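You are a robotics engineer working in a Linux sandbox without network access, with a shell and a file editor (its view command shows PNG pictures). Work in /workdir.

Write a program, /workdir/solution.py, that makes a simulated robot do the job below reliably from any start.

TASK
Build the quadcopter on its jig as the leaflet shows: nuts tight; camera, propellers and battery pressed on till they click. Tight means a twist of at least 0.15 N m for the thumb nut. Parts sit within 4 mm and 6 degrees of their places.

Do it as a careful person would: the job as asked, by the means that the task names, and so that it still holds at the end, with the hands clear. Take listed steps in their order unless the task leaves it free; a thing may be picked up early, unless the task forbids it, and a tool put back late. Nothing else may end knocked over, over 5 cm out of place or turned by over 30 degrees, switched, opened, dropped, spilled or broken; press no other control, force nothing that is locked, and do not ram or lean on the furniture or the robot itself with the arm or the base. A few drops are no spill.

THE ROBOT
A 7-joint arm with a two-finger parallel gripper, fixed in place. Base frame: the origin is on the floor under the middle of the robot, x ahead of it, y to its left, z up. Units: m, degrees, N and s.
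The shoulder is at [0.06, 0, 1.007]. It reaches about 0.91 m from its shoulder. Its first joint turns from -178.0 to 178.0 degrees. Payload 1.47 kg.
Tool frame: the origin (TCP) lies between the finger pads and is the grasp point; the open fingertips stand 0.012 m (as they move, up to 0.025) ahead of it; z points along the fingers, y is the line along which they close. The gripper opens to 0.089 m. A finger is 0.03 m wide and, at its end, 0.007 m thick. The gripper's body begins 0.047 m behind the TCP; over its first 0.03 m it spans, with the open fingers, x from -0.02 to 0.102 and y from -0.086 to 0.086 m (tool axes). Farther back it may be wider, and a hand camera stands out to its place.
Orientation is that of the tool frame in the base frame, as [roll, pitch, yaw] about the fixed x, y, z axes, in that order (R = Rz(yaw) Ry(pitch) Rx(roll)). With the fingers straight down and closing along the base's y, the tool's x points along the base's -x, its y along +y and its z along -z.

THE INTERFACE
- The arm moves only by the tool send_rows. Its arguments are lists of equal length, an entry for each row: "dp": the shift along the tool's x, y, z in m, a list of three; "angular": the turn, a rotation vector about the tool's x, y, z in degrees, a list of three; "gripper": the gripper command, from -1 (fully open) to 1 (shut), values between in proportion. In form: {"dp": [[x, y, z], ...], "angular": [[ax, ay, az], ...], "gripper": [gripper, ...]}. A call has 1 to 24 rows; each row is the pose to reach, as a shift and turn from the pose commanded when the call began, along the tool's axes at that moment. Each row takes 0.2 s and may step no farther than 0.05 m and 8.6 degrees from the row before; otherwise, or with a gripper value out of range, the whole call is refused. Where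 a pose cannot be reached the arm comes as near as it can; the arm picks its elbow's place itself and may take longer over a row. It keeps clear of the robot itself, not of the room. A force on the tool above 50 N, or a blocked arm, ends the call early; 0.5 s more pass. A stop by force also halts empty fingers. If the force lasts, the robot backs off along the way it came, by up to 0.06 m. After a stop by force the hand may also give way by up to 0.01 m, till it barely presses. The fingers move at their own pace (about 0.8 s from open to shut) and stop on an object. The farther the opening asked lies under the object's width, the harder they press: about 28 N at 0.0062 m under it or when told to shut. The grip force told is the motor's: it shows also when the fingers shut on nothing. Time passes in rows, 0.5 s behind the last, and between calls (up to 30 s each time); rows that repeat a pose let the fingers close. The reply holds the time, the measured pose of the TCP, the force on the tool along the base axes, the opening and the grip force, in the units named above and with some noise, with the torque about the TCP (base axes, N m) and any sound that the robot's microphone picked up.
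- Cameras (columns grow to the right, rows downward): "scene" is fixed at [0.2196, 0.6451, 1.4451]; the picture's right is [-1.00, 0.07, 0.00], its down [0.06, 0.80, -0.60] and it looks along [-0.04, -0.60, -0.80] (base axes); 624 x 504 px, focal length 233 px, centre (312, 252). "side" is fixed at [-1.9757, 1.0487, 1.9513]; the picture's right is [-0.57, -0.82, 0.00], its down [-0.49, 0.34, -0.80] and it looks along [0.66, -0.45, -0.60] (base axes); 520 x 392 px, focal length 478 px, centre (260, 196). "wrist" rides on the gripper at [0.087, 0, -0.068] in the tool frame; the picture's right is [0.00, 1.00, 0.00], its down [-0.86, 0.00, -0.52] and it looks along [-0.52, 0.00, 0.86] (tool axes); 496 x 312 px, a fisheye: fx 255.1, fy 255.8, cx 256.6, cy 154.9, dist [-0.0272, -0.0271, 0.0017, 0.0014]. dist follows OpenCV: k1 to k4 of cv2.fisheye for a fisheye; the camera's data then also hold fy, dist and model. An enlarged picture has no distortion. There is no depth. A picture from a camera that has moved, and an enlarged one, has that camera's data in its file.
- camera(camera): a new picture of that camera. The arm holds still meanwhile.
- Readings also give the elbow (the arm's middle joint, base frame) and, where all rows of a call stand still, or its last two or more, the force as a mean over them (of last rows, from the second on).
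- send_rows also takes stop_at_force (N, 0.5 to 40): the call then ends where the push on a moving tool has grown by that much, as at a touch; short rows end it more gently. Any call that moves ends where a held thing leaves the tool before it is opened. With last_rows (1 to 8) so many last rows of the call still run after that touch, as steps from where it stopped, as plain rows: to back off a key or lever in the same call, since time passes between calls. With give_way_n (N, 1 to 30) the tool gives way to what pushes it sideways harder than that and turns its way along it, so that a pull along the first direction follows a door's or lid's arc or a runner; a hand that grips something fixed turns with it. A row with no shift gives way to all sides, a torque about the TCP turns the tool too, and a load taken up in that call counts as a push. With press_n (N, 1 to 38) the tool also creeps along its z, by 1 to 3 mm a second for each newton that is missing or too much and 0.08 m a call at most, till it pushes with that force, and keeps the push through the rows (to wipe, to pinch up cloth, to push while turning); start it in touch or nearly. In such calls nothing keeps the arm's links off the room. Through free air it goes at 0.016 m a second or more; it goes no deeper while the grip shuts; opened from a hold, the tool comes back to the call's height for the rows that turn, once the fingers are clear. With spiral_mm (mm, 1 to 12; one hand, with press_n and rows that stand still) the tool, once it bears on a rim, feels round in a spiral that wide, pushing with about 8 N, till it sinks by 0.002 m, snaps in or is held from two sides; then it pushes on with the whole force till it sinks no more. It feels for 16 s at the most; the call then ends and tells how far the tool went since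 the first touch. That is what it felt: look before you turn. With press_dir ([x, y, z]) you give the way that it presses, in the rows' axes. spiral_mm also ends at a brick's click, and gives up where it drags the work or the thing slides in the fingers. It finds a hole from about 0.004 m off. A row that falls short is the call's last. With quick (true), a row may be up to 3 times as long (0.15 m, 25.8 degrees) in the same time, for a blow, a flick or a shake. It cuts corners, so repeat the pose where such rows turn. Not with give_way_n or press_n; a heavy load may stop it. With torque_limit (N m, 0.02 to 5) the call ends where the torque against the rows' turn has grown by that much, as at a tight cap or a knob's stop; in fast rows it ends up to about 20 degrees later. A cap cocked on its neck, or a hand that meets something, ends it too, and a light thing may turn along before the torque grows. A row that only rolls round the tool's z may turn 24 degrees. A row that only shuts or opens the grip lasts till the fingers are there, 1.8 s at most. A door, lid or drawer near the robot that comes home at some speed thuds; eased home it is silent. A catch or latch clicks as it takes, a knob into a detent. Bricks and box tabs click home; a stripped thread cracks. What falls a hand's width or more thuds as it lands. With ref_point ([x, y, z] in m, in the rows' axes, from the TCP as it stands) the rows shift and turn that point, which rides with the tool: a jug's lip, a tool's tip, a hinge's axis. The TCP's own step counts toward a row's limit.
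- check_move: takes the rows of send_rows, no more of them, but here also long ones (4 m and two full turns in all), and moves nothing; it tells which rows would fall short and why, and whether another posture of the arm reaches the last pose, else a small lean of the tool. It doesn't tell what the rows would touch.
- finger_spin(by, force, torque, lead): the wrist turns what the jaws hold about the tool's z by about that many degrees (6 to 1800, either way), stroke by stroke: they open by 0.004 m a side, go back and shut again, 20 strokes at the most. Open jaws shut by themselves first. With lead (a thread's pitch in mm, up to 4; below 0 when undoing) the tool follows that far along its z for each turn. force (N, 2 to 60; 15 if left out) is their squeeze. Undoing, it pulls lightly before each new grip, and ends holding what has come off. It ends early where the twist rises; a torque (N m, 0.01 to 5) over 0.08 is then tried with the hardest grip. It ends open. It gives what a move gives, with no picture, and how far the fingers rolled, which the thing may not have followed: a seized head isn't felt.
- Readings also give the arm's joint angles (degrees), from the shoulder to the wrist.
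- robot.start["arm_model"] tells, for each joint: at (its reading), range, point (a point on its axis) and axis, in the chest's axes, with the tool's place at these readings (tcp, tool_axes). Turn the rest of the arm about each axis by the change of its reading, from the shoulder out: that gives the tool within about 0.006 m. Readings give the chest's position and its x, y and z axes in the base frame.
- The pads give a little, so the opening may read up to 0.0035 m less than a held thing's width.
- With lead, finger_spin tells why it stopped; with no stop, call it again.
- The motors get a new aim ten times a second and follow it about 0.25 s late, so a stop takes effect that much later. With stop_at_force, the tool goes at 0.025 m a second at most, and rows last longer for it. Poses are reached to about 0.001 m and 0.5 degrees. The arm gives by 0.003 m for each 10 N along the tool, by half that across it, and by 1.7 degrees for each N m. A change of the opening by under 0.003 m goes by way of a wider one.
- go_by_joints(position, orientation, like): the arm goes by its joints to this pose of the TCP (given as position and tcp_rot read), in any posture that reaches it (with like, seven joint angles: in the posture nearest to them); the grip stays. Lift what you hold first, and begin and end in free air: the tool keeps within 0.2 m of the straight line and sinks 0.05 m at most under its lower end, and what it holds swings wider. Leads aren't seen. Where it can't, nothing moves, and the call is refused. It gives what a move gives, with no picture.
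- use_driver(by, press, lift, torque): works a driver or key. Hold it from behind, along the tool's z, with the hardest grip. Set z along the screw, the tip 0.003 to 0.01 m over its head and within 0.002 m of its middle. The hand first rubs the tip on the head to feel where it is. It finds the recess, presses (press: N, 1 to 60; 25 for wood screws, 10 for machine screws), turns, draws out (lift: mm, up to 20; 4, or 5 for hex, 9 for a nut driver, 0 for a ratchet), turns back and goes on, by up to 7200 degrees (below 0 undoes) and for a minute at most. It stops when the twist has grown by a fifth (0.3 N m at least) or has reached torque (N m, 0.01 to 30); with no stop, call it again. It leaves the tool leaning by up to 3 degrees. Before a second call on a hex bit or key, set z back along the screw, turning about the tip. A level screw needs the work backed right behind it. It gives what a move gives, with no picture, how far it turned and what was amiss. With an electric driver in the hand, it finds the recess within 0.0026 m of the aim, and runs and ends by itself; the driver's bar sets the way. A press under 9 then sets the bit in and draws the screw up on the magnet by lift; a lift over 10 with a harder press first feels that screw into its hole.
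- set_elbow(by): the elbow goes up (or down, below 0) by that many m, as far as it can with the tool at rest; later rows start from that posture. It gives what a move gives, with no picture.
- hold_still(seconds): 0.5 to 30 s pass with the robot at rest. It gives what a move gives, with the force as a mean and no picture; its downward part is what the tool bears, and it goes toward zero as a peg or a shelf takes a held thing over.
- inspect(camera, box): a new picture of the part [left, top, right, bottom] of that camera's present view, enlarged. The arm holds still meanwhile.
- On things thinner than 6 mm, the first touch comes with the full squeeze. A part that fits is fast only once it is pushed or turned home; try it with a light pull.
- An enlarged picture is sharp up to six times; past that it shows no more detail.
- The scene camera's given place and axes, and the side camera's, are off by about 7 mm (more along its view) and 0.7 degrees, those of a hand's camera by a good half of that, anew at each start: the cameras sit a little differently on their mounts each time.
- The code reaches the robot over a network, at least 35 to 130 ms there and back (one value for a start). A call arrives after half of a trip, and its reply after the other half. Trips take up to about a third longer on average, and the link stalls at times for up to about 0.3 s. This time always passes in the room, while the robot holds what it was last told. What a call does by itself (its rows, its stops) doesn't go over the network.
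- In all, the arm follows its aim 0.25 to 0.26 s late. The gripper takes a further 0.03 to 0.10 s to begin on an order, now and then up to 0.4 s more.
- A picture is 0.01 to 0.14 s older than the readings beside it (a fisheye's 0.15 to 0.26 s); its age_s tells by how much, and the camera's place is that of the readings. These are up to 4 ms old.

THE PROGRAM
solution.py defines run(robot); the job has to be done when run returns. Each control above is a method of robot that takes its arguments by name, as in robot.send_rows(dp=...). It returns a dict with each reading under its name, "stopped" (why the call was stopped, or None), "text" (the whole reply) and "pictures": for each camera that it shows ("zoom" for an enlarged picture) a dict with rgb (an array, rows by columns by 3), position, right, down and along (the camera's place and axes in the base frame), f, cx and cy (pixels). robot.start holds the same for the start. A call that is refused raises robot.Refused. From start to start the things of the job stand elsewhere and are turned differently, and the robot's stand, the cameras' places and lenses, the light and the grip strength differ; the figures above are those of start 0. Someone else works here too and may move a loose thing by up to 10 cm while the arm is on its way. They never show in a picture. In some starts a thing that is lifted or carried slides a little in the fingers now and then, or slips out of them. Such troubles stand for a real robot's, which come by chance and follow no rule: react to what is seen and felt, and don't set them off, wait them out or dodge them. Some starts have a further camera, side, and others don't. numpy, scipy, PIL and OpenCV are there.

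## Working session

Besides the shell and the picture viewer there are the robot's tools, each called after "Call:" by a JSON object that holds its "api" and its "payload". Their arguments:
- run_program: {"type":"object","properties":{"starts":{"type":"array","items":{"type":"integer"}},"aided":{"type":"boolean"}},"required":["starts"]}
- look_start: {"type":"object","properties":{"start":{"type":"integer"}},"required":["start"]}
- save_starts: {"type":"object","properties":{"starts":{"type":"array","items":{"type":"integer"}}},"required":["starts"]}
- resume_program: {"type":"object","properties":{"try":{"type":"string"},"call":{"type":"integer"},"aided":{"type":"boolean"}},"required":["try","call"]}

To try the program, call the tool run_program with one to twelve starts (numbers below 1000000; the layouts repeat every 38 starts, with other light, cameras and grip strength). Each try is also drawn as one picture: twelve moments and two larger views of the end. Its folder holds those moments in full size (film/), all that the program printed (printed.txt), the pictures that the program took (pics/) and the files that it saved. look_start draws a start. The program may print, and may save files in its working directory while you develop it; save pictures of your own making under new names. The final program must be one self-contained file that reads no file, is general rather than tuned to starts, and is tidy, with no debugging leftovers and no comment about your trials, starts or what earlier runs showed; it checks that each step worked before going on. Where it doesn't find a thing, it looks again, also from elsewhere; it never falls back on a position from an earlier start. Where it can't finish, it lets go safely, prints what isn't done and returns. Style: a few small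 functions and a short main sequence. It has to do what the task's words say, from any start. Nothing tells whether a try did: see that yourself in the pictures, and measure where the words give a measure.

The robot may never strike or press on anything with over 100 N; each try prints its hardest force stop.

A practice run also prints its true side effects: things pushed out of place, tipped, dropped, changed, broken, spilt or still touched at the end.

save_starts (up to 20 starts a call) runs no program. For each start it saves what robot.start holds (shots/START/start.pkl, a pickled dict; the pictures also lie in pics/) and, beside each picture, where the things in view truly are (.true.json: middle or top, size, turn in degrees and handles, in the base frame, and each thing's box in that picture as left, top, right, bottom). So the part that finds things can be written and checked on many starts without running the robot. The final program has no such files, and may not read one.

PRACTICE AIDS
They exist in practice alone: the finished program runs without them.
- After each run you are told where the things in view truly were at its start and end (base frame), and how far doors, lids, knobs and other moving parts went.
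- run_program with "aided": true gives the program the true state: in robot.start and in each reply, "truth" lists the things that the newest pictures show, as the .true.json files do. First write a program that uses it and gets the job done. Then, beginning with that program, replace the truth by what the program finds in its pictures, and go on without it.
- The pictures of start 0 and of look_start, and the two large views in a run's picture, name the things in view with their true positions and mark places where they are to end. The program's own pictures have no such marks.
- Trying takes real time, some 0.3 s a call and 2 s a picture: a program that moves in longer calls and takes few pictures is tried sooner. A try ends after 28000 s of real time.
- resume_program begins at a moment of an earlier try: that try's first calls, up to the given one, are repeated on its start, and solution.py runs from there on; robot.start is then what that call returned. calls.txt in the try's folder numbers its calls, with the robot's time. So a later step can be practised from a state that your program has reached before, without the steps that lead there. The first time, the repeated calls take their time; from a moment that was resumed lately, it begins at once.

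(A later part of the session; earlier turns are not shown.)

View /workdir/tmp/a.png

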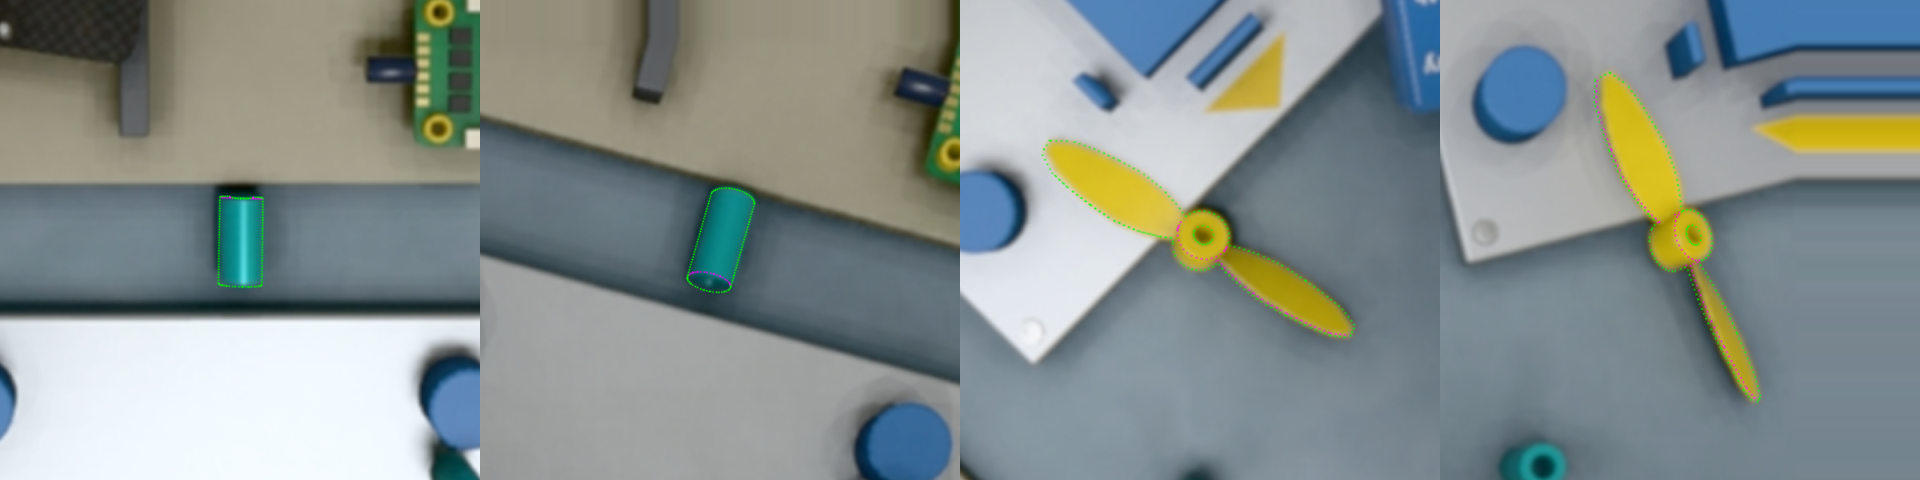

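```bash
cd /workdir; wc -l src/*.py tmp/dev.py; cat src/a_geom.py src/b_parts.py
```

```text
  207 src/a_geom.py
  168 src/b_parts.py
  276 src/c_arm.py
  256 src/d_vision.py
  282 src/e_bench.py
  147 src/f_grips.py
  318 src/g_hands.py
  102 src/h_job.py
   98 tmp/dev.py
 1854 total
import functools
import itertools
import math
import re
from collections import namedtuple

import cv2
import numpy as np
import scipy.linalg
from scipy.spatial import ConvexHull, cKDTree
from scipy.spatial.transform import Rotation

UP = np.array([0.0, 0.0, 1.0])
FLIP = np.diag([1.0, -1, -1, 1])
COLOURS = ["any", "table", "tan", "black", "grey", "white", "steel", "navy",
           "red", "orange", "gold", "brass", "yellow", "green", "teal", "blue", "purple"]


# ---------------------------------------------------------------- poses (4 x 4, mm and degrees)

def unit(v):
    return v / np.maximum(np.linalg.norm(v, axis=-1, keepdims=True), 1e-9)


def wrap(angle):
    return (angle + 180) % 360 - 180


def pose(shift=(0, 0, 0), turn=(0, 0, 0)):
    """A pose, or a stack of them, from a shift and a rotation vector."""
    shift, turn = np.broadcast_arrays(np.asarray(shift, float), np.asarray(turn, float))
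    T = np.tile(np.eye(4), shift.shape[:-1] + (1, 1))
    T[..., :3, :3] = Rotation.from_rotvec(np.radians(turn)).as_matrix()
    T[..., :3, 3] = shift
    return T


def at(x=0.0, y=0.0, z=0.0, yaw=0.0):
    return pose((x, y, z), (0, 0, yaw))


def from_axes(x, y, z, origin):
    return np.vstack([np.column_stack([x, y, z, origin]), [0, 0, 0, 1]])


def inv(T):
    return np.linalg.inv(T)


def carry(T, points):
    points = np.asarray(points)
    origin = T[..., None, :3, 3] if points.ndim > 1 else T[..., :3, 3]
    return points @ np.swapaxes(T[..., :3, :3], -1, -2) + origin


def turn_of(T):
    return Rotation.from_matrix(T[..., :3, :3]).as_rotvec(degrees=True)


def shifted(T, shift):
    T = T.copy()
    T[..., :3, 3] += shift
    return T


def distance(A, B):
    return np.linalg.norm((A - B)[..., :3, 3], axis=-1)


def angle_between(A, B):
    return np.linalg.norm(turn_of(inv(A) @ B), axis=-1)


def camera_pose(picture):
    axes = Rotation.from_matrix(np.column_stack([picture[k] for k in ("right", "down", "along")])).as_matrix()
    return from_axes(*axes.T, np.array(picture["position"]) * 1000)


def bearing(v):
    return np.degrees(np.arctan2(v[..., 1], v[..., 0]))


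def tilt_of(T):
    return np.degrees(np.arccos(np.clip(T[..., 2, 2], -1, 1)))


# ---------------------------------------------------------------- shapes made of convex solids

class Solid:
    """The convex hull of some corners, in one colour."""

    def __init__(self, colour, corners):
        self.colour = colour
        _, first = np.unique(np.round(corners, 6), axis=0, return_index=True)
        self.corners = np.asarray(corners, float)[np.sort(first)]
        hull = ConvexHull(self.corners)
        self.planes = np.unique(np.round(hull.equations, 6), axis=0)
        self.middle = (self.corners.min(0) + self.corners.max(0)) / 2
        self.radius = np.linalg.norm(self.corners - self.middle, axis=1).max()
        edges = {}
        for face, others, plane in zip(hull.simplices, hull.neighbors, hull.equations):
            for k, other in enumerate(others):
                if plane[:3] @ hull.equations[other, :3] < 0.9999:
                    edges[tuple(sorted(np.delete(face, k)))] = plane[:3], hull.equations[other, :3]
        self.edges = np.array([[*self.corners[list(e)], *edges[e]] for e in sorted(edges)])

    def moved(self, T):
        return Solid(self.colour, carry(T, self.corners))


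def block(colour, x, y, length, width, z0, z1, r=0.0, bevel=0.0, under=0.0):
    """An upright block with corners rounded by r, and bevels at its top and under it."""
    count = 32 if r > 8 else 24 if r > 2.6 else 12
    a = (np.arange(count) + 0.5) * 2 * math.pi / count
    way = np.column_stack([np.cos(a), np.sin(a)]) / math.cos(0.75 * math.pi / count)
    corners = []
    for z, inset in ((z0, under), (z0 + under, 0), (z1 - bevel, 0), (z1, bevel)):
        arc = max(r - inset, 0)
        ring = np.sign(way) * (np.array([length, width]) / 2 - inset - arc) + arc * way
        corners += [(x + u, y + v, z) for u, v in ring]
    return Solid(colour, corners)


def disc(colour, x, y, diameter, z0, z1, bevel=0.0, under=0.0):
    return block(colour, x, y, diameter, diameter, z0, z1, diameter / 2, bevel, under)


def hole(x, y, diameter, z):
    return disc("any", x, y, diameter, z, z + 0.02)


def patch(colour, outline, z):
    return Solid(colour, [(x, y, z + dz) for x, y in outline for dz in (0, 0.03)])


def first_hit(solids, origin, rays):
    """How far along each unit ray the first solid lies, and which one it is (-1 for none)."""
    depth, index = np.full(len(rays), np.inf), np.full(len(rays), -1)
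    for k, solid in enumerate(solids):
        to = solid.middle - origin
        near = np.flatnonzero((rays @ to) ** 2 > to @ to - solid.radius ** 2)
        if len(near):
            slope = rays[near] @ solid.planes[:, :3].T
            t = -(solid.planes @ [*origin, 1]) / np.where(slope == 0, 1e-12, slope)
            enter = np.where(slope < 0, t, 0).max(1)
            hit = (enter < np.where(slope < 0, np.inf, t).min(1)) & (enter < depth[near])
            depth[near[hit]], index[near[hit]] = enter[hit], k
    return depth, index


class Shape:
    """Solids in one frame, with points spread along their edges."""
    WAYS = unit(np.array([w for w in itertools.product(range(-2, 3), repeat=3) if max(map(abs, w)) == 2], float))

    def __init__(self, solids):
        self.solids = solids
        self.colours = np.array([COLOURS.index(s.colour) for s in solids] + [0])
        self.corners = np.vstack([s.corners for s in solids])
        self.low, self.high = self.corners.min(0), self.corners.max(0)
        self.middle = (self.low + self.high) / 2
        self.radius = np.linalg.norm(self.corners - self.middle, axis=1).max()
        edges = np.vstack([s.edges for s in solids])
        length = np.linalg.norm(edges[:, 1] - edges[:, 0], axis=1)
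        reach = np.cumsum(length)
        marks = np.arange(0.3, reach[-1], math.sqrt(self.radius) / 5)
        k = np.searchsorted(reach, marks)
        self.along = unit(edges[k, 1] - edges[k, 0])
        self.points = edges[k, 1] - self.along * (reach[k] - marks)[:, None]
        self.normals = edges[k, 2:]
        _, few = np.unique(np.round(self.points / 3), axis=0, return_index=True)
        self.skin = self.points[few]
        self.pairs = np.zeros((len(self.WAYS), 2, 96, 3), np.float32)
        self.pair_colours = np.zeros((len(self.WAYS), 96), int)

    def outline(self, eye):
        """The edge points seen from the eye: index, outward direction, and the colours inside and outside."""
        to = self.points - eye
        facing = np.einsum("nij,nj->ni", self.normals, to) < 0
        sharp = np.sum(self.normals[:, 0] * self.normals[:, 1], 1) < 0.8
        k = np.flatnonzero((facing[:, 0] != facing[:, 1]) | (facing[:, 0] & sharp))
        out = unit(np.cross(self.along[k], to[k]))
        out *= np.sign(np.sum(out * self.normals[k].sum(1), 1))[:, None]
        depth, hit = first_hit(self.solids, eye, unit(np.vstack([to[k] - 0.15 * out, to[k] + 0.15 * out])))
        inside, outside = self.colours[hit].reshape(2, -1)
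        seen = depth[len(k):] > np.linalg.norm(to[k], axis=1) - 0.6
        seen &= (np.abs(np.sum(self.along[k] * unit(to[k]), 1)) < 0.97) & (inside + outside > 0)
        seen &= (inside != outside) | (inside != COLOURS.index("black"))
        flip = inside == 0
        out[flip] *= -1
        return k[seen], out[seen], np.where(flip, outside, inside)[seen], np.where(flip, 0, outside)[seen]

    def pairs_from(self, eyes):
        """For each eye, pairs of points on both sides of the colour borders, and the colour on the inner side."""
        ways = np.argmax((eyes - self.middle) @ self.WAYS.T, 1)
        for way in set(ways[self.pair_colours[ways, 0] == 0]):
            eye = self.middle + (200 + 3 * self.radius) * self.WAYS[way]
            k, out, inside, outside = self.outline(eye)
            pick = np.flatnonzero(inside != outside)
            pick = pick[np.arange(96) * 37 % 96 * len(pick) // 96]
            points, out, inside = self.points[k[pick]], out[pick], inside[pick]
            span = (0.12 + np.arange(96) * 0.618 % 1 * 0.4) * math.sqrt(self.radius)
            for side, sign in enumerate((-1, 1)):
                _, hit = first_hit(self.solids, eye, unit(points + sign * span[:, None] * out - eye))
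                fitting = (self.colours[hit] == inside) == (sign < 0)
                self.pairs[way, side] = points + sign * np.where(fitting, span, 0.6)[:, None] * out
            self.pair_colours[way] = inside
        return ways


# ---------------------------------------------------------------- the kit (x to the front, z up from a part's underside)

SIGNS = (-1, 1)
CORNERS = list(itertools.product(SIGNS, SIGNS))
ALL_ROUND = range(0, 360, 15)
ACROSS, ALONG = (0, 180), (90, 270)

# Two opposite faces: their middle, the headings they run along, their distance, length and height,
# how much they are liked for a grip, and how far past them the fingertips may reach.
Faces = namedtuple("Faces", "middle headings width length height merit past", defaults=[0, 4])


class Kind:
    """A sort of thing: its shape, the colour it is found by, where it may be held, how many turns leave it the same,
    how else it may lie, how unsteadily, the colour of its base, from what lean it rights itself, and which other
    poses look much the same."""

    def __init__(self, name, solids, key, faces=(), turns=1, rests=(), loose=1.0, ground=None, rights=20, alike=()):
        self.name, self.shape, self.key, self.faces = name, Shape(solids), key, faces
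        self.loose, self.ground, self.rights, self.alike = loose, ground, rights, [np.eye(4), *alike]
        self.rests = [np.eye(4)] * max(2 * len(rests), 1) + [pose(turn=turn) for turn in rests]
        self.twins = pose(turn=np.outer(np.arange(turns) * 360 / turns, UP))

    def unrest(self, poses):
        """A small penalty for leaning away from the ways in which the thing lies by itself."""
        ups = np.array([R[2, :3] for R in self.rests])
        if len(self.twins) > 2:
            off = np.abs(np.arccos(np.clip(poses[:, 2, 2:3], -1, 1)) - np.arccos(ups[:, 2]))
        else:
            off = np.arccos(np.clip(poses[:, 2, :3] @ ups.T, -1, 1))
        return (0.07 * off + 0.3 * np.maximum(off - 0.45, 0) + 0.02 * (1 - ups[:, 2])).min(1)

    def apart(self, A, B):
        """How far the points of the thing lie apart in two poses, on average."""
        points = self.shape.skin[::5]
        return np.linalg.norm(carry(A @ self.twins, points) - carry(B, points), axis=2).mean(1).min()


class Thing:
    def __init__(self, kind, T, loose=True):
        self.kind, self.shape, self.T, self.loose = kind, kind.shape, T, loose
        self.parked, self.tries = False, 0

    @property
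    def middle(self):
        return carry(self.T, self.shape.middle)

    @property
    def skin(self):
        return carry(self.T, self.shape.skin)


def wall(colour, x, y, yaw, length, thickness, z0, z1, lead):
    """A guide wall whose inner face stands at x, y and has a lead-in at its top."""
    section = (0, z0), (thickness, z0), (thickness, z1), (lead, z1), (0, z1 - 1.3 * lead)
    return Solid(colour, carry(at(x, y, 0, yaw), [(u, s * length / 2, z) for s in SIGNS for u, z in section]))


def board(name, colour, extras):
    solids = [block(colour, 0, 0, 41, 41, 3.2, 4.8, r=3), *extras,
              *[block("any", 0, 18 * s, 16, 5, 4.8, 8) for s in SIGNS],
              *[disc("brass", 15.25 * a, 15.25 * b, 7.5, 0, 8) for a, b in CORNERS],
              *[hole(15.25 * a, 15.25 * b, 4.5, 8) for a, b in CORNERS]]
    return Kind(name, solids, colour, [Faces((0, 0, 4.5), ACROSS, 41, 34, 3)], loose=0.5,
                alike=[at(yaw=yaw) for yaw in (90, 180, 270)])


def motor_arm(colour):
    solids = [block("black", -50.2, 0, 80.5, 14, 0, 6, r=2), disc("black", 0, 0, 27.6, 0, 6),
              disc("steel", 0, 0, 22, 6, 9.4), disc(colour, 0, 0, 24, 9.4, 20.1, bevel=0.8),
              disc("steel", 0, 0, 4, 22, 30, bevel=0.8), block("white", -47.5, 0, 5, 8, 6, 8.5),
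              hole(-84.5, 0, 4.3, 6), hole(-66.5, 0, 4.3, 6)]
    faces = [Faces((x, 0, 3), ACROSS, 14, 40, 6, (-60 - x) / 100) for x in (-33, -46, -60)]
    faces += [Faces((0, 0, 14.5), ALL_ROUND, 24, 2, 10, -0.3)]
    return Kind(f"{colour} motor arm", solids, colour, faces, rests=[(95, 0, 0), (-95, 0, 0)], rights=34)


def propeller(colour, pitch):
    outline = (5, 2.5), (10, 4.8), (16, 6.6), (23, 7.5), (30, 7.1), (37, 6.3), (43, 5), (48, 2)
    blade = carry(pose((0, 0, 4.4), (pitch, 0, 0)), [(x, a * y, b / 2) for x, y in outline for a, b in CORNERS])
    solids = [disc(colour, 0, 0, 13.9, 0, 8.6), hole(0, 0, 5.4, 8.6),
              Solid(colour, blade), Solid(colour, blade * [-1, -1, 1])]
    faces = [Faces((0, 0, 4.3), ACROSS, 14, 2, 8.6, past=-1.8), *[Faces((24 * s, 0, 2.4), ACROSS, 14, 2, 2, -1.2) for s in SIGNS]]
    return Kind(f"{colour} propeller", solids, colour, faces, turns=2)


JIG = Kind("jig", [
    block("grey", 6, 0, 195, 195, -8, 0, bevel=0.5), block("blue", 11, 0, 122, 40, 0, 9.5),
    patch("yellow", [(88, 15.6), (88, -15.6), (101.8, 0)], 0),
    wall("blue", 80.4, 0, 0, 24, 4, 0, 14.7, 1.5), wall("blue", -58.4, 0, 180, 24, 4, 0, 14.7, 1.5),
    *[wall("blue", 8 + 58 * a, 29.4 * b, 90 * b, 10, 4, 0, 14.7, 1.5) for a, b in CORNERS],
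    *[disc("blue", 66 * a, 76 * b, 22, 0, 12.5, bevel=0.4) for a, b in CORNERS]], "blue", loose=0, ground="grey")
CARDS = [
    Kind("arm card", [
        block("tan", 0, 0, 270, 255, 0, 6),
        *[disc("black", x, 65 * s, 3.3, 6, 14) for x in (-100, -35) for s in SIGNS],
        *[block("black", x, 65 * s + y, 10, width, 6, 15.5) for x in (40, 105) for s in SIGNS
          for y, width in ((-22, 6), (38, 20))]], "tan", loose=0),
    Kind("plate card", [
        block("tan", 0, 0, 309, 247, 0, 6),
        *[disc("black", 125, y, 4, 6, 15) for y in (-95, -45, 15, 75)],
        *[block("black", x, y, 8, width, 6, 15.3) for x in (-107, -43) for y, width in ((-89.5, 40), (-3.5, 28), (77, 26))],
        *[block("tan", 52, y, 22, 22, 6, 12) for y in (-92, -20)]], "tan", loose=0)]

BOTTOM = Kind("bottom plate", [
    block("black", 11, 0, 138, 58, 0, 3, r=7.5),
    *[disc("steel", x * a, y * b, 3, 3, 8.6, bevel=0.6) for x, y in ((12, 11), (23.55, 24.8)) for a, b in CORNERS],
    *[disc("steel", 44 * s, 0, 5, 3, 49, bevel=1) for s in SIGNS],
    *[wall("orange", 68, 9.9 * s, 90 * s, 18, 2.7, 3, 10.8, 1) for s in SIGNS],
    *[wall("orange", 68 + 10.2 * s, 0, 90 - 90 * s, 18, 1.7, 3, 7.8, 0.8) for s in SIGNS]], "orange",
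    [*[Faces((x, 0, 1.5), ACROSS, 58, 40, 3, -abs(x - 11) / 100) for x in (11, -8, 32)],
     Faces((44, 0, 31), ALL_ROUND, 5, 2, 34, -0.5), Faces((-44, 0, 31), ALL_ROUND, 5, 2, 34, -0.8)])
CLAMP = Kind("clamp plate", [
    block("grey", 0, 0, 108, 44, 0, 3, r=5.2), *[hole(44 * s, 0, 5.6, 3) for s in SIGNS],
    *[disc("steel", 15.25 * a, 15.25 * b, 3, 3, 21.8, bevel=1) for a, b in CORNERS]], "grey",
    [*[Faces((x, 0, 1.5), ACROSS, 44, 40, 3, -abs(x) / 100) for x in (0, -18, 18, -34, 34)],
     *[Faces((15.25 * s, 0, 12), ACROSS, 33.5, 2, 16, -0.6) for s in SIGNS],
     *[Faces((0, 15.25 * s, 12), ALONG, 33.5, 2, 16, -0.6) for s in SIGNS]], turns=2)
TOP = Kind("top plate", [
    block("black", 0, 0, 116, 42, 0, 3, r=7.2), *[hole(44 * s, 0, 5.7, 3) for s in SIGNS],
    *[wall("orange", 0, 15.35 * s, 90 * s, 36, 3.1, 3, 9, 1.2) for s in SIGNS],
    *[wall("orange", 27.35 * s, 0, 90 - 90 * s, 20, 3.1, 3, 6.5, 1) for s in SIGNS]], "orange",
    [Faces((0, 0, 1.5), ACROSS, 42, 40, 3), Faces((0, 0, 6), ACROSS, 37, 36, 6, -0.3)], turns=2)
SPEED_BOARD = board("speed controller", "green", [
    disc("navy", 0, 0, 7, 0, 13.7).moved(pose((-19.8, 0, 4.8), (0, -90, 0))),
    *[block("black", 9 * a, 6 * b, 5.7, 4.5, 4.8, 5.7) for a in (-1, 0, 1) for b in (-1.5, -0.5, 0.5, 1.5)]])
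FLIGHT_BOARD = board("flight controller", "purple", [
    block("black", -4, 0, 12.2, 12.2, 4.8, 5.8), block("steel", 6, 0, 4, 4, 4.8, 4.85),
    patch("steel", [(7.8, 6.3), (7.8, -6.3), (16.2, 0)], 4.8)])
ARMS = {colour: motor_arm(colour) for colour in ("yellow", "red")}
PROPELLERS = {"yellow": propeller("yellow", -20), "red": propeller("red", 20)}
CAMERA = Kind("camera", [
    block("white", 0, 0, 18, 19, 0, 20, r=0.9, bevel=0.5, under=0.5),
    disc("black", 0, 0, 12.2, 8, 18, bevel=0.5).moved(pose((0, 0, 12.6), (0, 90, 0)))], "white",
    [Faces((0, 0, 10), ACROSS, 19, 16, 18), Faces((4.5, 0, 12.6), ALONG, 27, 8, 9, -0.6)],
    rests=[(90, 0, 0), (-90, 0, 0), (180, 0, 0), (0, -90, 0)],
    alike=[at(z=10) @ pose(turn=(angle, 0, 0)) @ at(z=-10) for angle in (90, 180, 270)])
SLEEVE = Kind("sleeve", [disc("teal", 0, 0, 11.9, 0, 23.8), hole(0, 0, 6.7, 23.8)], "teal",
              [Faces((0, 0, 12), ALL_ROUND, 12, 2, 23)], turns=12, rests=[(90, 0, 0)], rights=8)
NUT = Kind("thumb nut", [
    disc("gold", 0, 0, 13.5, 0, 4.2), disc("gold", 0, 0, 23.8, 4.2, 13), hole(0, 0, 5.7, 13), hole(0, 0, 7.2, -0.02)], "gold",
    [Faces((0, 0, 8.6), ALL_ROUND, 24, 2, 8.6, past=-0.8)], turns=12, rests=[(50, 0, 0), (90, 0, 0), (180, 0, 0)],
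    alike=[at(z=17.2) @ FLIP])
BATTERY = Kind("battery", [block("blue", 0, 0, 54, 30, 0, 23.6, r=2, bevel=1.2, under=1.2)], "blue",
               [Faces((0, 0, 12), ACROSS, 30, 48, 20), Faces((0, 0, 12), ALONG, 54, 26, 20, -0.3)], turns=2)

# The leaflet's steps: a part's seat on the bottom plate, the step whose part carries it, how far it is guided there,
# from how high it may slide home by itself, how high it may stand before it is made fast, how that is done,
# and how near to which spot on its length the fingers have to hold it.
Step = namedtuple("Step", "kind seat host guided drop snug fix near", defaults=[0, 2.2, None, (0, 99)])
ON_JIG = at(z=9.5)
MOTORS = [(colour, at(66.3 * a, 75.8 * b, 3, math.degrees(math.atan2(13.8 * b, 11.55 * a))))
          for colour, a, b in (("yellow", -1, -1), ("red", -1, 1), ("red", 1, -1), ("yellow", 1, 1))]
STEPS = [Step(BOTTOM, at(), None, 5.2),
         *[Step(ARMS[colour], seat, 0, 5.6, near=(-60, 20)) for colour, seat in MOTORS],
         Step(CLAMP, at(z=9), 0, 40, 4, 9),
         Step(SPEED_BOARD, at(z=12), 5, 19, 3, 6),
         Step(FLIGHT_BOARD, at(z=20), 5, 11, 3, 5),
         Step(CAMERA, at(68, 0, 3), 0, 7.8, 0, 3.5, "click", (0, 7)),
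         *[Step(SLEEVE, at(44 * s, 0, 12), 0, 37, 12, 16) for s in SIGNS],
         Step(TOP, at(z=36), 0, 13, 3, 5),
         *[Step(NUT, at(44 * s, 0, 38.5), 0, 10.5, 0, 8, "screw", (0, 1.5)) for s in SIGNS],
         *[Step(PROPELLERS[colour], seat @ at(z=22), 1 + k, 8, 0, 4, "click", (0, 7)) for k, (colour, seat) in enumerate(MOTORS)],
         Step(BATTERY, at(z=39), 11, 6, 0, 3, "click", (0, 7))]
SEARCH_ORDER = [SPEED_BOARD, FLIGHT_BOARD, BOTTOM, TOP, BATTERY, SLEEVE, *PROPELLERS.values(), *ARMS.values(), NUT,
                CLAMP, CAMERA]
```

```bash
cd /workdir; cat src/c_arm.py
```

```text
# ---------------------------------------------------------------- the arm and the room it has

SHOULDER = np.array([60.0, 0.0, 1007.0])
HAND_CAMERA = from_axes((0, 1, 0), (-0.856, 0, -0.517), (-0.517, 0, 0.856), (86.7, 0, -68.4))
FULL_OPEN = 89.0


class Trouble(Exception):
    """A step did not work out."""


def tip_reach(opening):
    """How far the fingertips stand ahead of the TCP; they swing on 55 mm links."""
    return np.sqrt(55 ** 2 - (opening / 2 - 9) ** 2) - 30


def finger_boxes(opening):
    """The fingers and their links as (x0, x1, y0, y1, z0, z1) in the tool frame."""
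    y, z = opening / 2, tip_reach(opening)
    one = [(-16, 16, y, y + 7, z - 15, z), (-16, 16, y, y + 13, z - 43, z - 15),
           (-20, 20, y, y + 19, z - 55, z - 43), (-20, 20, y, y + 38, -77, z - 55)]
    return one + [(x0, x1, -y1, -y0, z0, z1) for x0, x1, y0, y1, z0, z1 in one]


BODY_BOXES = [(-22, 22, -60, 60, -77, -47), (-38, 38, -60, 60, -135, -77), (70, 103, -18, 18, -105, -55),
              (-70, -38, -22, 22, -135, -85), (-50, 50, -50, 50, -185, -135), (-75, 75, -75, 75, -300, -185)]


def box_points(boxes, step):
    """Points on the leading faces and the long edges of boxes."""
    points = []
    for x0, x1, y0, y1, z0, z1 in boxes:
        def span(a, b, gap):
            return np.linspace(a, b, int((b - a) / gap) + 2)
        points += itertools.product(span(x0, x1, step), span(y0, y1, step), [z1])
        points += itertools.product((x0, x1), (y0, y1), span(z0, z1, 2 * step))
    return np.array(points)


@functools.lru_cache(64)
def finger_points(opening):
    boxes = finger_boxes(opening)
    return np.vstack([box_points(boxes[::4], 3.6), box_points(boxes[1::4] + boxes[2::4] + boxes[3::4], 8)])


BODY_POINTS = np.vstack([box_points(BODY_BOXES[:4], 14), box_points(BODY_BOXES[4:], 80)])


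def finger_solids(opening):
    return [Solid("hand", list(itertools.product(b[:2], b[2:4], b[4:]))) for b in finger_boxes(opening)]


def posture(T):
    """For tool poses, with the elbow up: whether they can be reached, the arm's stretch and its last joint."""
    z = T[..., :3, 2]
    flange = T[..., :3, 3] - 246.8 * z - SHOULDER
    forearm = out = unit(flange * [1, 1, 0])
    for _ in range(4):
        ahead = unit(forearm - z * np.sum(forearm * z, -1, keepdims=True))
        wrist = flange - 76 * ahead
        stretch = np.linalg.norm(wrist, axis=-1)
        bend = np.arccos(np.clip((351.2 ** 2 + stretch ** 2 - 297.7 ** 2) / (702.4 * stretch), -1, 1))
        rise = (np.arcsin(wrist[..., 2] / stretch) - bend - 0.2225)[..., None]
        forearm = unit(wrist * [1, 1, 0]) * np.cos(rise) + UP * np.sin(rise)
    roll = np.degrees(np.arctan2(-np.sum(ahead * T[..., :3, 1], -1), np.sum(ahead * T[..., :3, 0], -1)))
    fine = (stretch < 640) & (stretch > 150) & (np.sum(forearm * z, -1) < 0.975) & (np.sum(ahead * out, -1) > 0.2)
    return fine, stretch, roll


def pointing_down(heading, lean=(0, 0, 0)):
    """The tool turned so that its camera stands out toward heading, then leaned by a rotation vector."""
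    return pose(turn=lean) @ pose(turn=np.multiply.outer(heading, UP)) @ FLIP


def heading_and_lean(T):
    axis = np.cross(-UP, T[:3, 2])
    lean = unit(axis) * math.degrees(math.atan2(np.linalg.norm(axis), -T[2, 2]))
    return bearing((pose(turn=-lean) @ T)[:3, 0]), lean


def between(A, B, step=45.0, extra_turn=0, turn_step=7.5):
    """Poses from A (left out) to B, near enough to each other to be rows."""
    (h0, lean0), (h1, lean1) = heading_and_lean(A), heading_and_lean(B)
    turn = wrap(h1 - h0) + extra_turn
    count = max(np.linalg.norm(B[:3, 3] - A[:3, 3]) / step, math.hypot(turn, np.linalg.norm(lean1 - lean0)) / turn_step)
    t = np.linspace(0, 1, int(count) + 2)[1:]
    poses = pointing_down(h0 + turn * t, lean0 + np.outer(t, lean1 - lean0))
    return list(shifted(poses, A[:3, 3] + np.outer(t, B[:3, 3] - A[:3, 3])))


class Relief:
    """The height of whatever stands in the room, on a millimetre grid that starts at the frame's origin."""

    def __init__(self, frame, heights):
        self.frame, self.heights, self.into = frame, heights, inv(frame)

    def cells(self, local):
        index = (local[..., :2] + 0.5).astype(np.int32)
        return tuple(np.clip(index[..., k], 0, self.heights.shape[k] - 1) for k in (0, 1))

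    def with_things(self, things):
        heights = self.heights.copy()
        for thing in things:
            for area, top in solid_tops(thing.shape, (self.into @ thing.T).tobytes(), heights.shape):
                np.maximum(heights[area], top, out=heights[area])
        return Relief(self.frame, heights)

    def widened(self, by):
        return Relief(self.frame, cv2.dilate(self.heights, cv2.getStructuringElement(cv2.MORPH_ELLIPSE, (2 * by + 1,) * 2)))

    def under(self, points):
        return self.heights[self.cells(carry(self.into, points))] + self.frame[2, 3]

    def gap(self, poses, points):
        """The least height of the points over the relief, for each pose."""
        placed = carry((self.into @ poses).astype(np.float32), points.astype(np.float32))
        return (placed[..., 2] - self.heights[self.cells(placed)]).min(-1)


class Room:
    """A relief with a narrow and a wide margin, and the middle of the bench top."""

    def __init__(self, relief, middle):
        self.near, self.wide, self.middle = relief.widened(1), relief.widened(10), middle


@functools.lru_cache(96)
def solid_tops(shape, placement, size):
    """The grid area and the top surface of each of a shape's solids."""
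    T, tops = np.frombuffer(placement).reshape(4, 4), []
    for solid in shape.solids:
        corners, planes = carry(T, solid.corners), solid.planes @ inv(T)
        low, high = (np.clip(c[:2], 0, size).astype(int) for c in (corners.min(0), corners.max(0) + 2))
        x, y = np.ogrid[low[0]:high[0], low[1]:high[1]]
        top, bottom = corners[:, 2].max(), corners[:, 2].min()
        for a, b, c, d in planes:
            level = (0.3 * math.hypot(a, b) - d - a * x - b * y) / (c if abs(c) > 1e-6 else 1e-6)
            top, bottom = (np.minimum(top, level), bottom) if c > -1e-6 else (top, np.maximum(bottom, level))
        tops.append((np.s_[low[0]:high[0], low[1]:high[1]], np.where(top >= bottom, top, -999).astype(np.float32)))
    return tops


class Arm:
    """The robot's controls in millimetres and base-frame poses."""

    def __init__(self, robot):
        self.robot, self.lens = robot, robot.start["pictures"]["wrist"]
        self.grip, self.sounds = -1.0, []
        self.note(robot.start)
        self.mount = inv(self.T) @ camera_pose(self.lens)

    @property
    def down(self):
        """The way down, in the tool's axes."""
        return (-self.aim[2, :3]).tolist()

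    def note(self, reply, aim=None):
        """Take in a reply. Readings scatter about the commanded pose, so that is followed by a running average."""
        self.reply = reply
        self.T = pose(np.array(reply["position"]) * 1000,
                      Rotation.from_euler("xyz", reply["tcp_rot"], degrees=True).as_rotvec(degrees=True))
        self.opening, self.force = reply["opening"] * 1000, np.array(reply["ft_force"])
        self.wrist, self.twist = reply["joint angles"][6], reply["moment"][2]
        self.sounds += [(sound, self.T[:3, 3]) for line in re.findall("heard: (.*)", reply["text"])
                        for sound in re.findall("snap|click|pop", line)]
        if aim is None or reply["stopped"] or distance(aim, self.T) > 2.5 or angle_between(aim, self.T) > 1.5:
            self.aim, self.doubt = self.T, 1.0
        elif aim is not self.aim:
            doubt = self.doubt + 0.08 + (distance(aim, self.aim) / 150) ** 2
            self.doubt, off = doubt / (1 + doubt), inv(aim) @ self.T
            self.aim = aim @ pose(self.doubt * off[:3, 3], min(self.doubt, 0.5) * turn_of(off))
        return reply["stopped"]

    def rows(self, poses, **options):
        """Send up to 24 poses as rows, and tell why the call stopped early, if it did."""
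        steps = inv(self.aim) @ np.array(poses)
        reply = self.robot.send_rows(dp=(steps[:, :3, 3] / 1000).round(6).tolist(), angular=turn_of(steps).round(4).tolist(),
                                     gripper=[self.grip] * len(steps), **options)
        return self.note(reply, None if "press_n" in options or "give_way_n" in options else poses[-1])

    def hold(self, count=2, **options):
        return self.rows([self.aim] * count, **options)

    def roll(self, by, step, **options):
        """Turn about the fingers' axis, clockwise as seen along them."""
        angles = np.linspace(0, by, int(abs(by) / step) + 2)[1:]
        reply = self.robot.send_rows(dp=[[0, 0, 0]] * len(angles), angular=np.outer(angles, UP).round(3).tolist(),
                                     gripper=[self.grip] * len(angles), **options)
        return self.note(reply, None if options else self.aim @ at(yaw=by))

    def follow(self, poses, rest=0, **options):
        poses = list(poses) + [poses[-1]] * rest
        while poses:
            poses = between(self.aim, poses[0], 48)[:-1] + poses
            stopped = self.rows(poses[:22], **options)
            miss = distance(self.T, poses[:22][-1])
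            poses = poses[22:]
            if stopped or miss > 15:
                return stopped or "out of reach"
        return None

    def line(self, T, step=45.0, rest=0, **options):
        return self.follow(between(self.aim, T, step), rest, **options)

    def creep(self, T, stages=3, **options):
        """Go to a near pose in several calls, each of which takes out some of what the arm is off by."""
        for left in range(stages, 0, -1):
            stopped = self.line(shifted(T, (self.aim - T)[:3, 3] * (left - 1) / left), step=4, **options)
            if stopped:
                return stopped
        return None

    def aim_fingers(self, opening):
        self.grip = float(np.clip(1 - 2 * opening / FULL_OPEN, -1, 1))

    def fingers(self, opening):
        self.aim_fingers(opening)
        self.hold()

    def route(self, goal, room, load=np.zeros((0, 3))):
        """The lowest free way to the goal, drawing back toward the middle of the bench if need be; None without one."""
        opening = max(self.opening, FULL_OPEN * (1 - self.grip) / 2)
        points = np.vstack([BODY_POINTS, finger_points(round(opening))[::2], load[::2]])

        def raised(T, inward, height):
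            T = shifted(T, (room.middle - T[:3, 3]) * [inward, inward, 0])
            return shifted(T, UP * max(0, room.middle[2] + height - carry(T, points)[:, 2].min()))

        for first, last in sorted(itertools.product((0, 0.15, 0.3, 0.6, 1), repeat=2), key=sum):
            for extra, height in itertools.product((0, -360, 360), (40, 55, 70, 90, 115)):
                A, B = raised(self.T, first, height), raised(goal, last, height)
                legs = (self.T, A, 0), (A, B, extra), (B, goal, 0)
                poses = np.array([T for a, b, turn in legs for T in between(a, b, 45, turn)])
                fine, stretch, rolls = posture(poses)
                rolls = np.unwrap(rolls, period=360)
                rolls += 360 * round((self.wrist - rolls[0]) / 360)
                if (np.abs(rolls).max() < max(186, abs(rolls[0]) + 3) and stretch.max() < 645
                        and (fine | (stretch > 600))[2:].all()
                        and room.wide.gap(np.array(between(A, B, 12, extra, 3)), points).min() > 8
                        and all(room.near.gap(np.array(between(a, b, 6)), points).min() > -1
                                for (a, b, _), inward in zip(legs[::2], (first, last)) if inward)):
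                    return list(poses)
        return None

    def travel(self, goal, room, load=np.zeros((0, 3))):
        way = self.route(goal, room, load)
        stopped = self.follow(way, rest=2) if way else "there is no free way"
        if stopped:
            raise Trouble(f"the arm did not get to its goal: {stopped}")
        elbow, wrist = np.array(self.reply["elbow"]) * 1000 - SHOULDER, carry(self.T, (0, 0, -247)) - SHOULDER
        if abs(np.cross(unit(wrist * [1, 1, 0]), elbow)[2]) > 110 and abs(posture(self.T)[2]) < 165:
            self.note(self.robot.set_elbow(by=0.3))
            self.line(goal, rest=2)

    def unfold(self, goal):
        """Go to a goal high over the bench, and take the posture with the elbow up there."""
        self.line(shifted(self.T, goal[:3, 3] - self.T[:3, 3]))
        like = [bearing(goal[:3, 3] - SHOULDER), -15, 0, 115, 0, 75, posture(goal)[2]]
        self.note(self.robot.go_by_joints(position=(goal[:3, 3] / 1000).tolist(), like=np.array(like).tolist(),
                                          orientation=Rotation.from_matrix(goal[:3, :3]).as_euler("xyz", degrees=True).tolist()))
        self.line(goal, rest=2)

    def picture(self, points):
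        """An enlarged picture from the hand camera that takes in these points, as far as it sees them."""
        seen = carry(inv(self.T @ self.mount), points)
        seen = seen[:, :2] / np.maximum(seen[:, 2:], 10)
        middle, half = (seen.min(0) + seen.max(0)) / 2, np.ptp(seen, axis=0).max() / 2
        lens = self.lens
        matrix = np.array([[lens["f"], 0, lens["cx"]], [0, lens["fy"], lens["cy"]], [0, 0, 1]])
        corners = middle + half * np.array([[[-1, -1], [-1, 1], [1, -1], [1, 1.0]]])
        u, v = cv2.fisheye.distortPoints(corners, matrix, np.array(lens["dist"]))[0].T
        rows, columns = lens["rgb"].shape[:2]
        box = np.clip([u[:2].max(), v[::2].max(), u[2:].min() + 1, v[1::2].min() + 1], 0, [columns, rows] * 2)
        return self.robot.inspect(camera="wrist", box=[int(b) for b in box])["pictures"]["zoom"]
```

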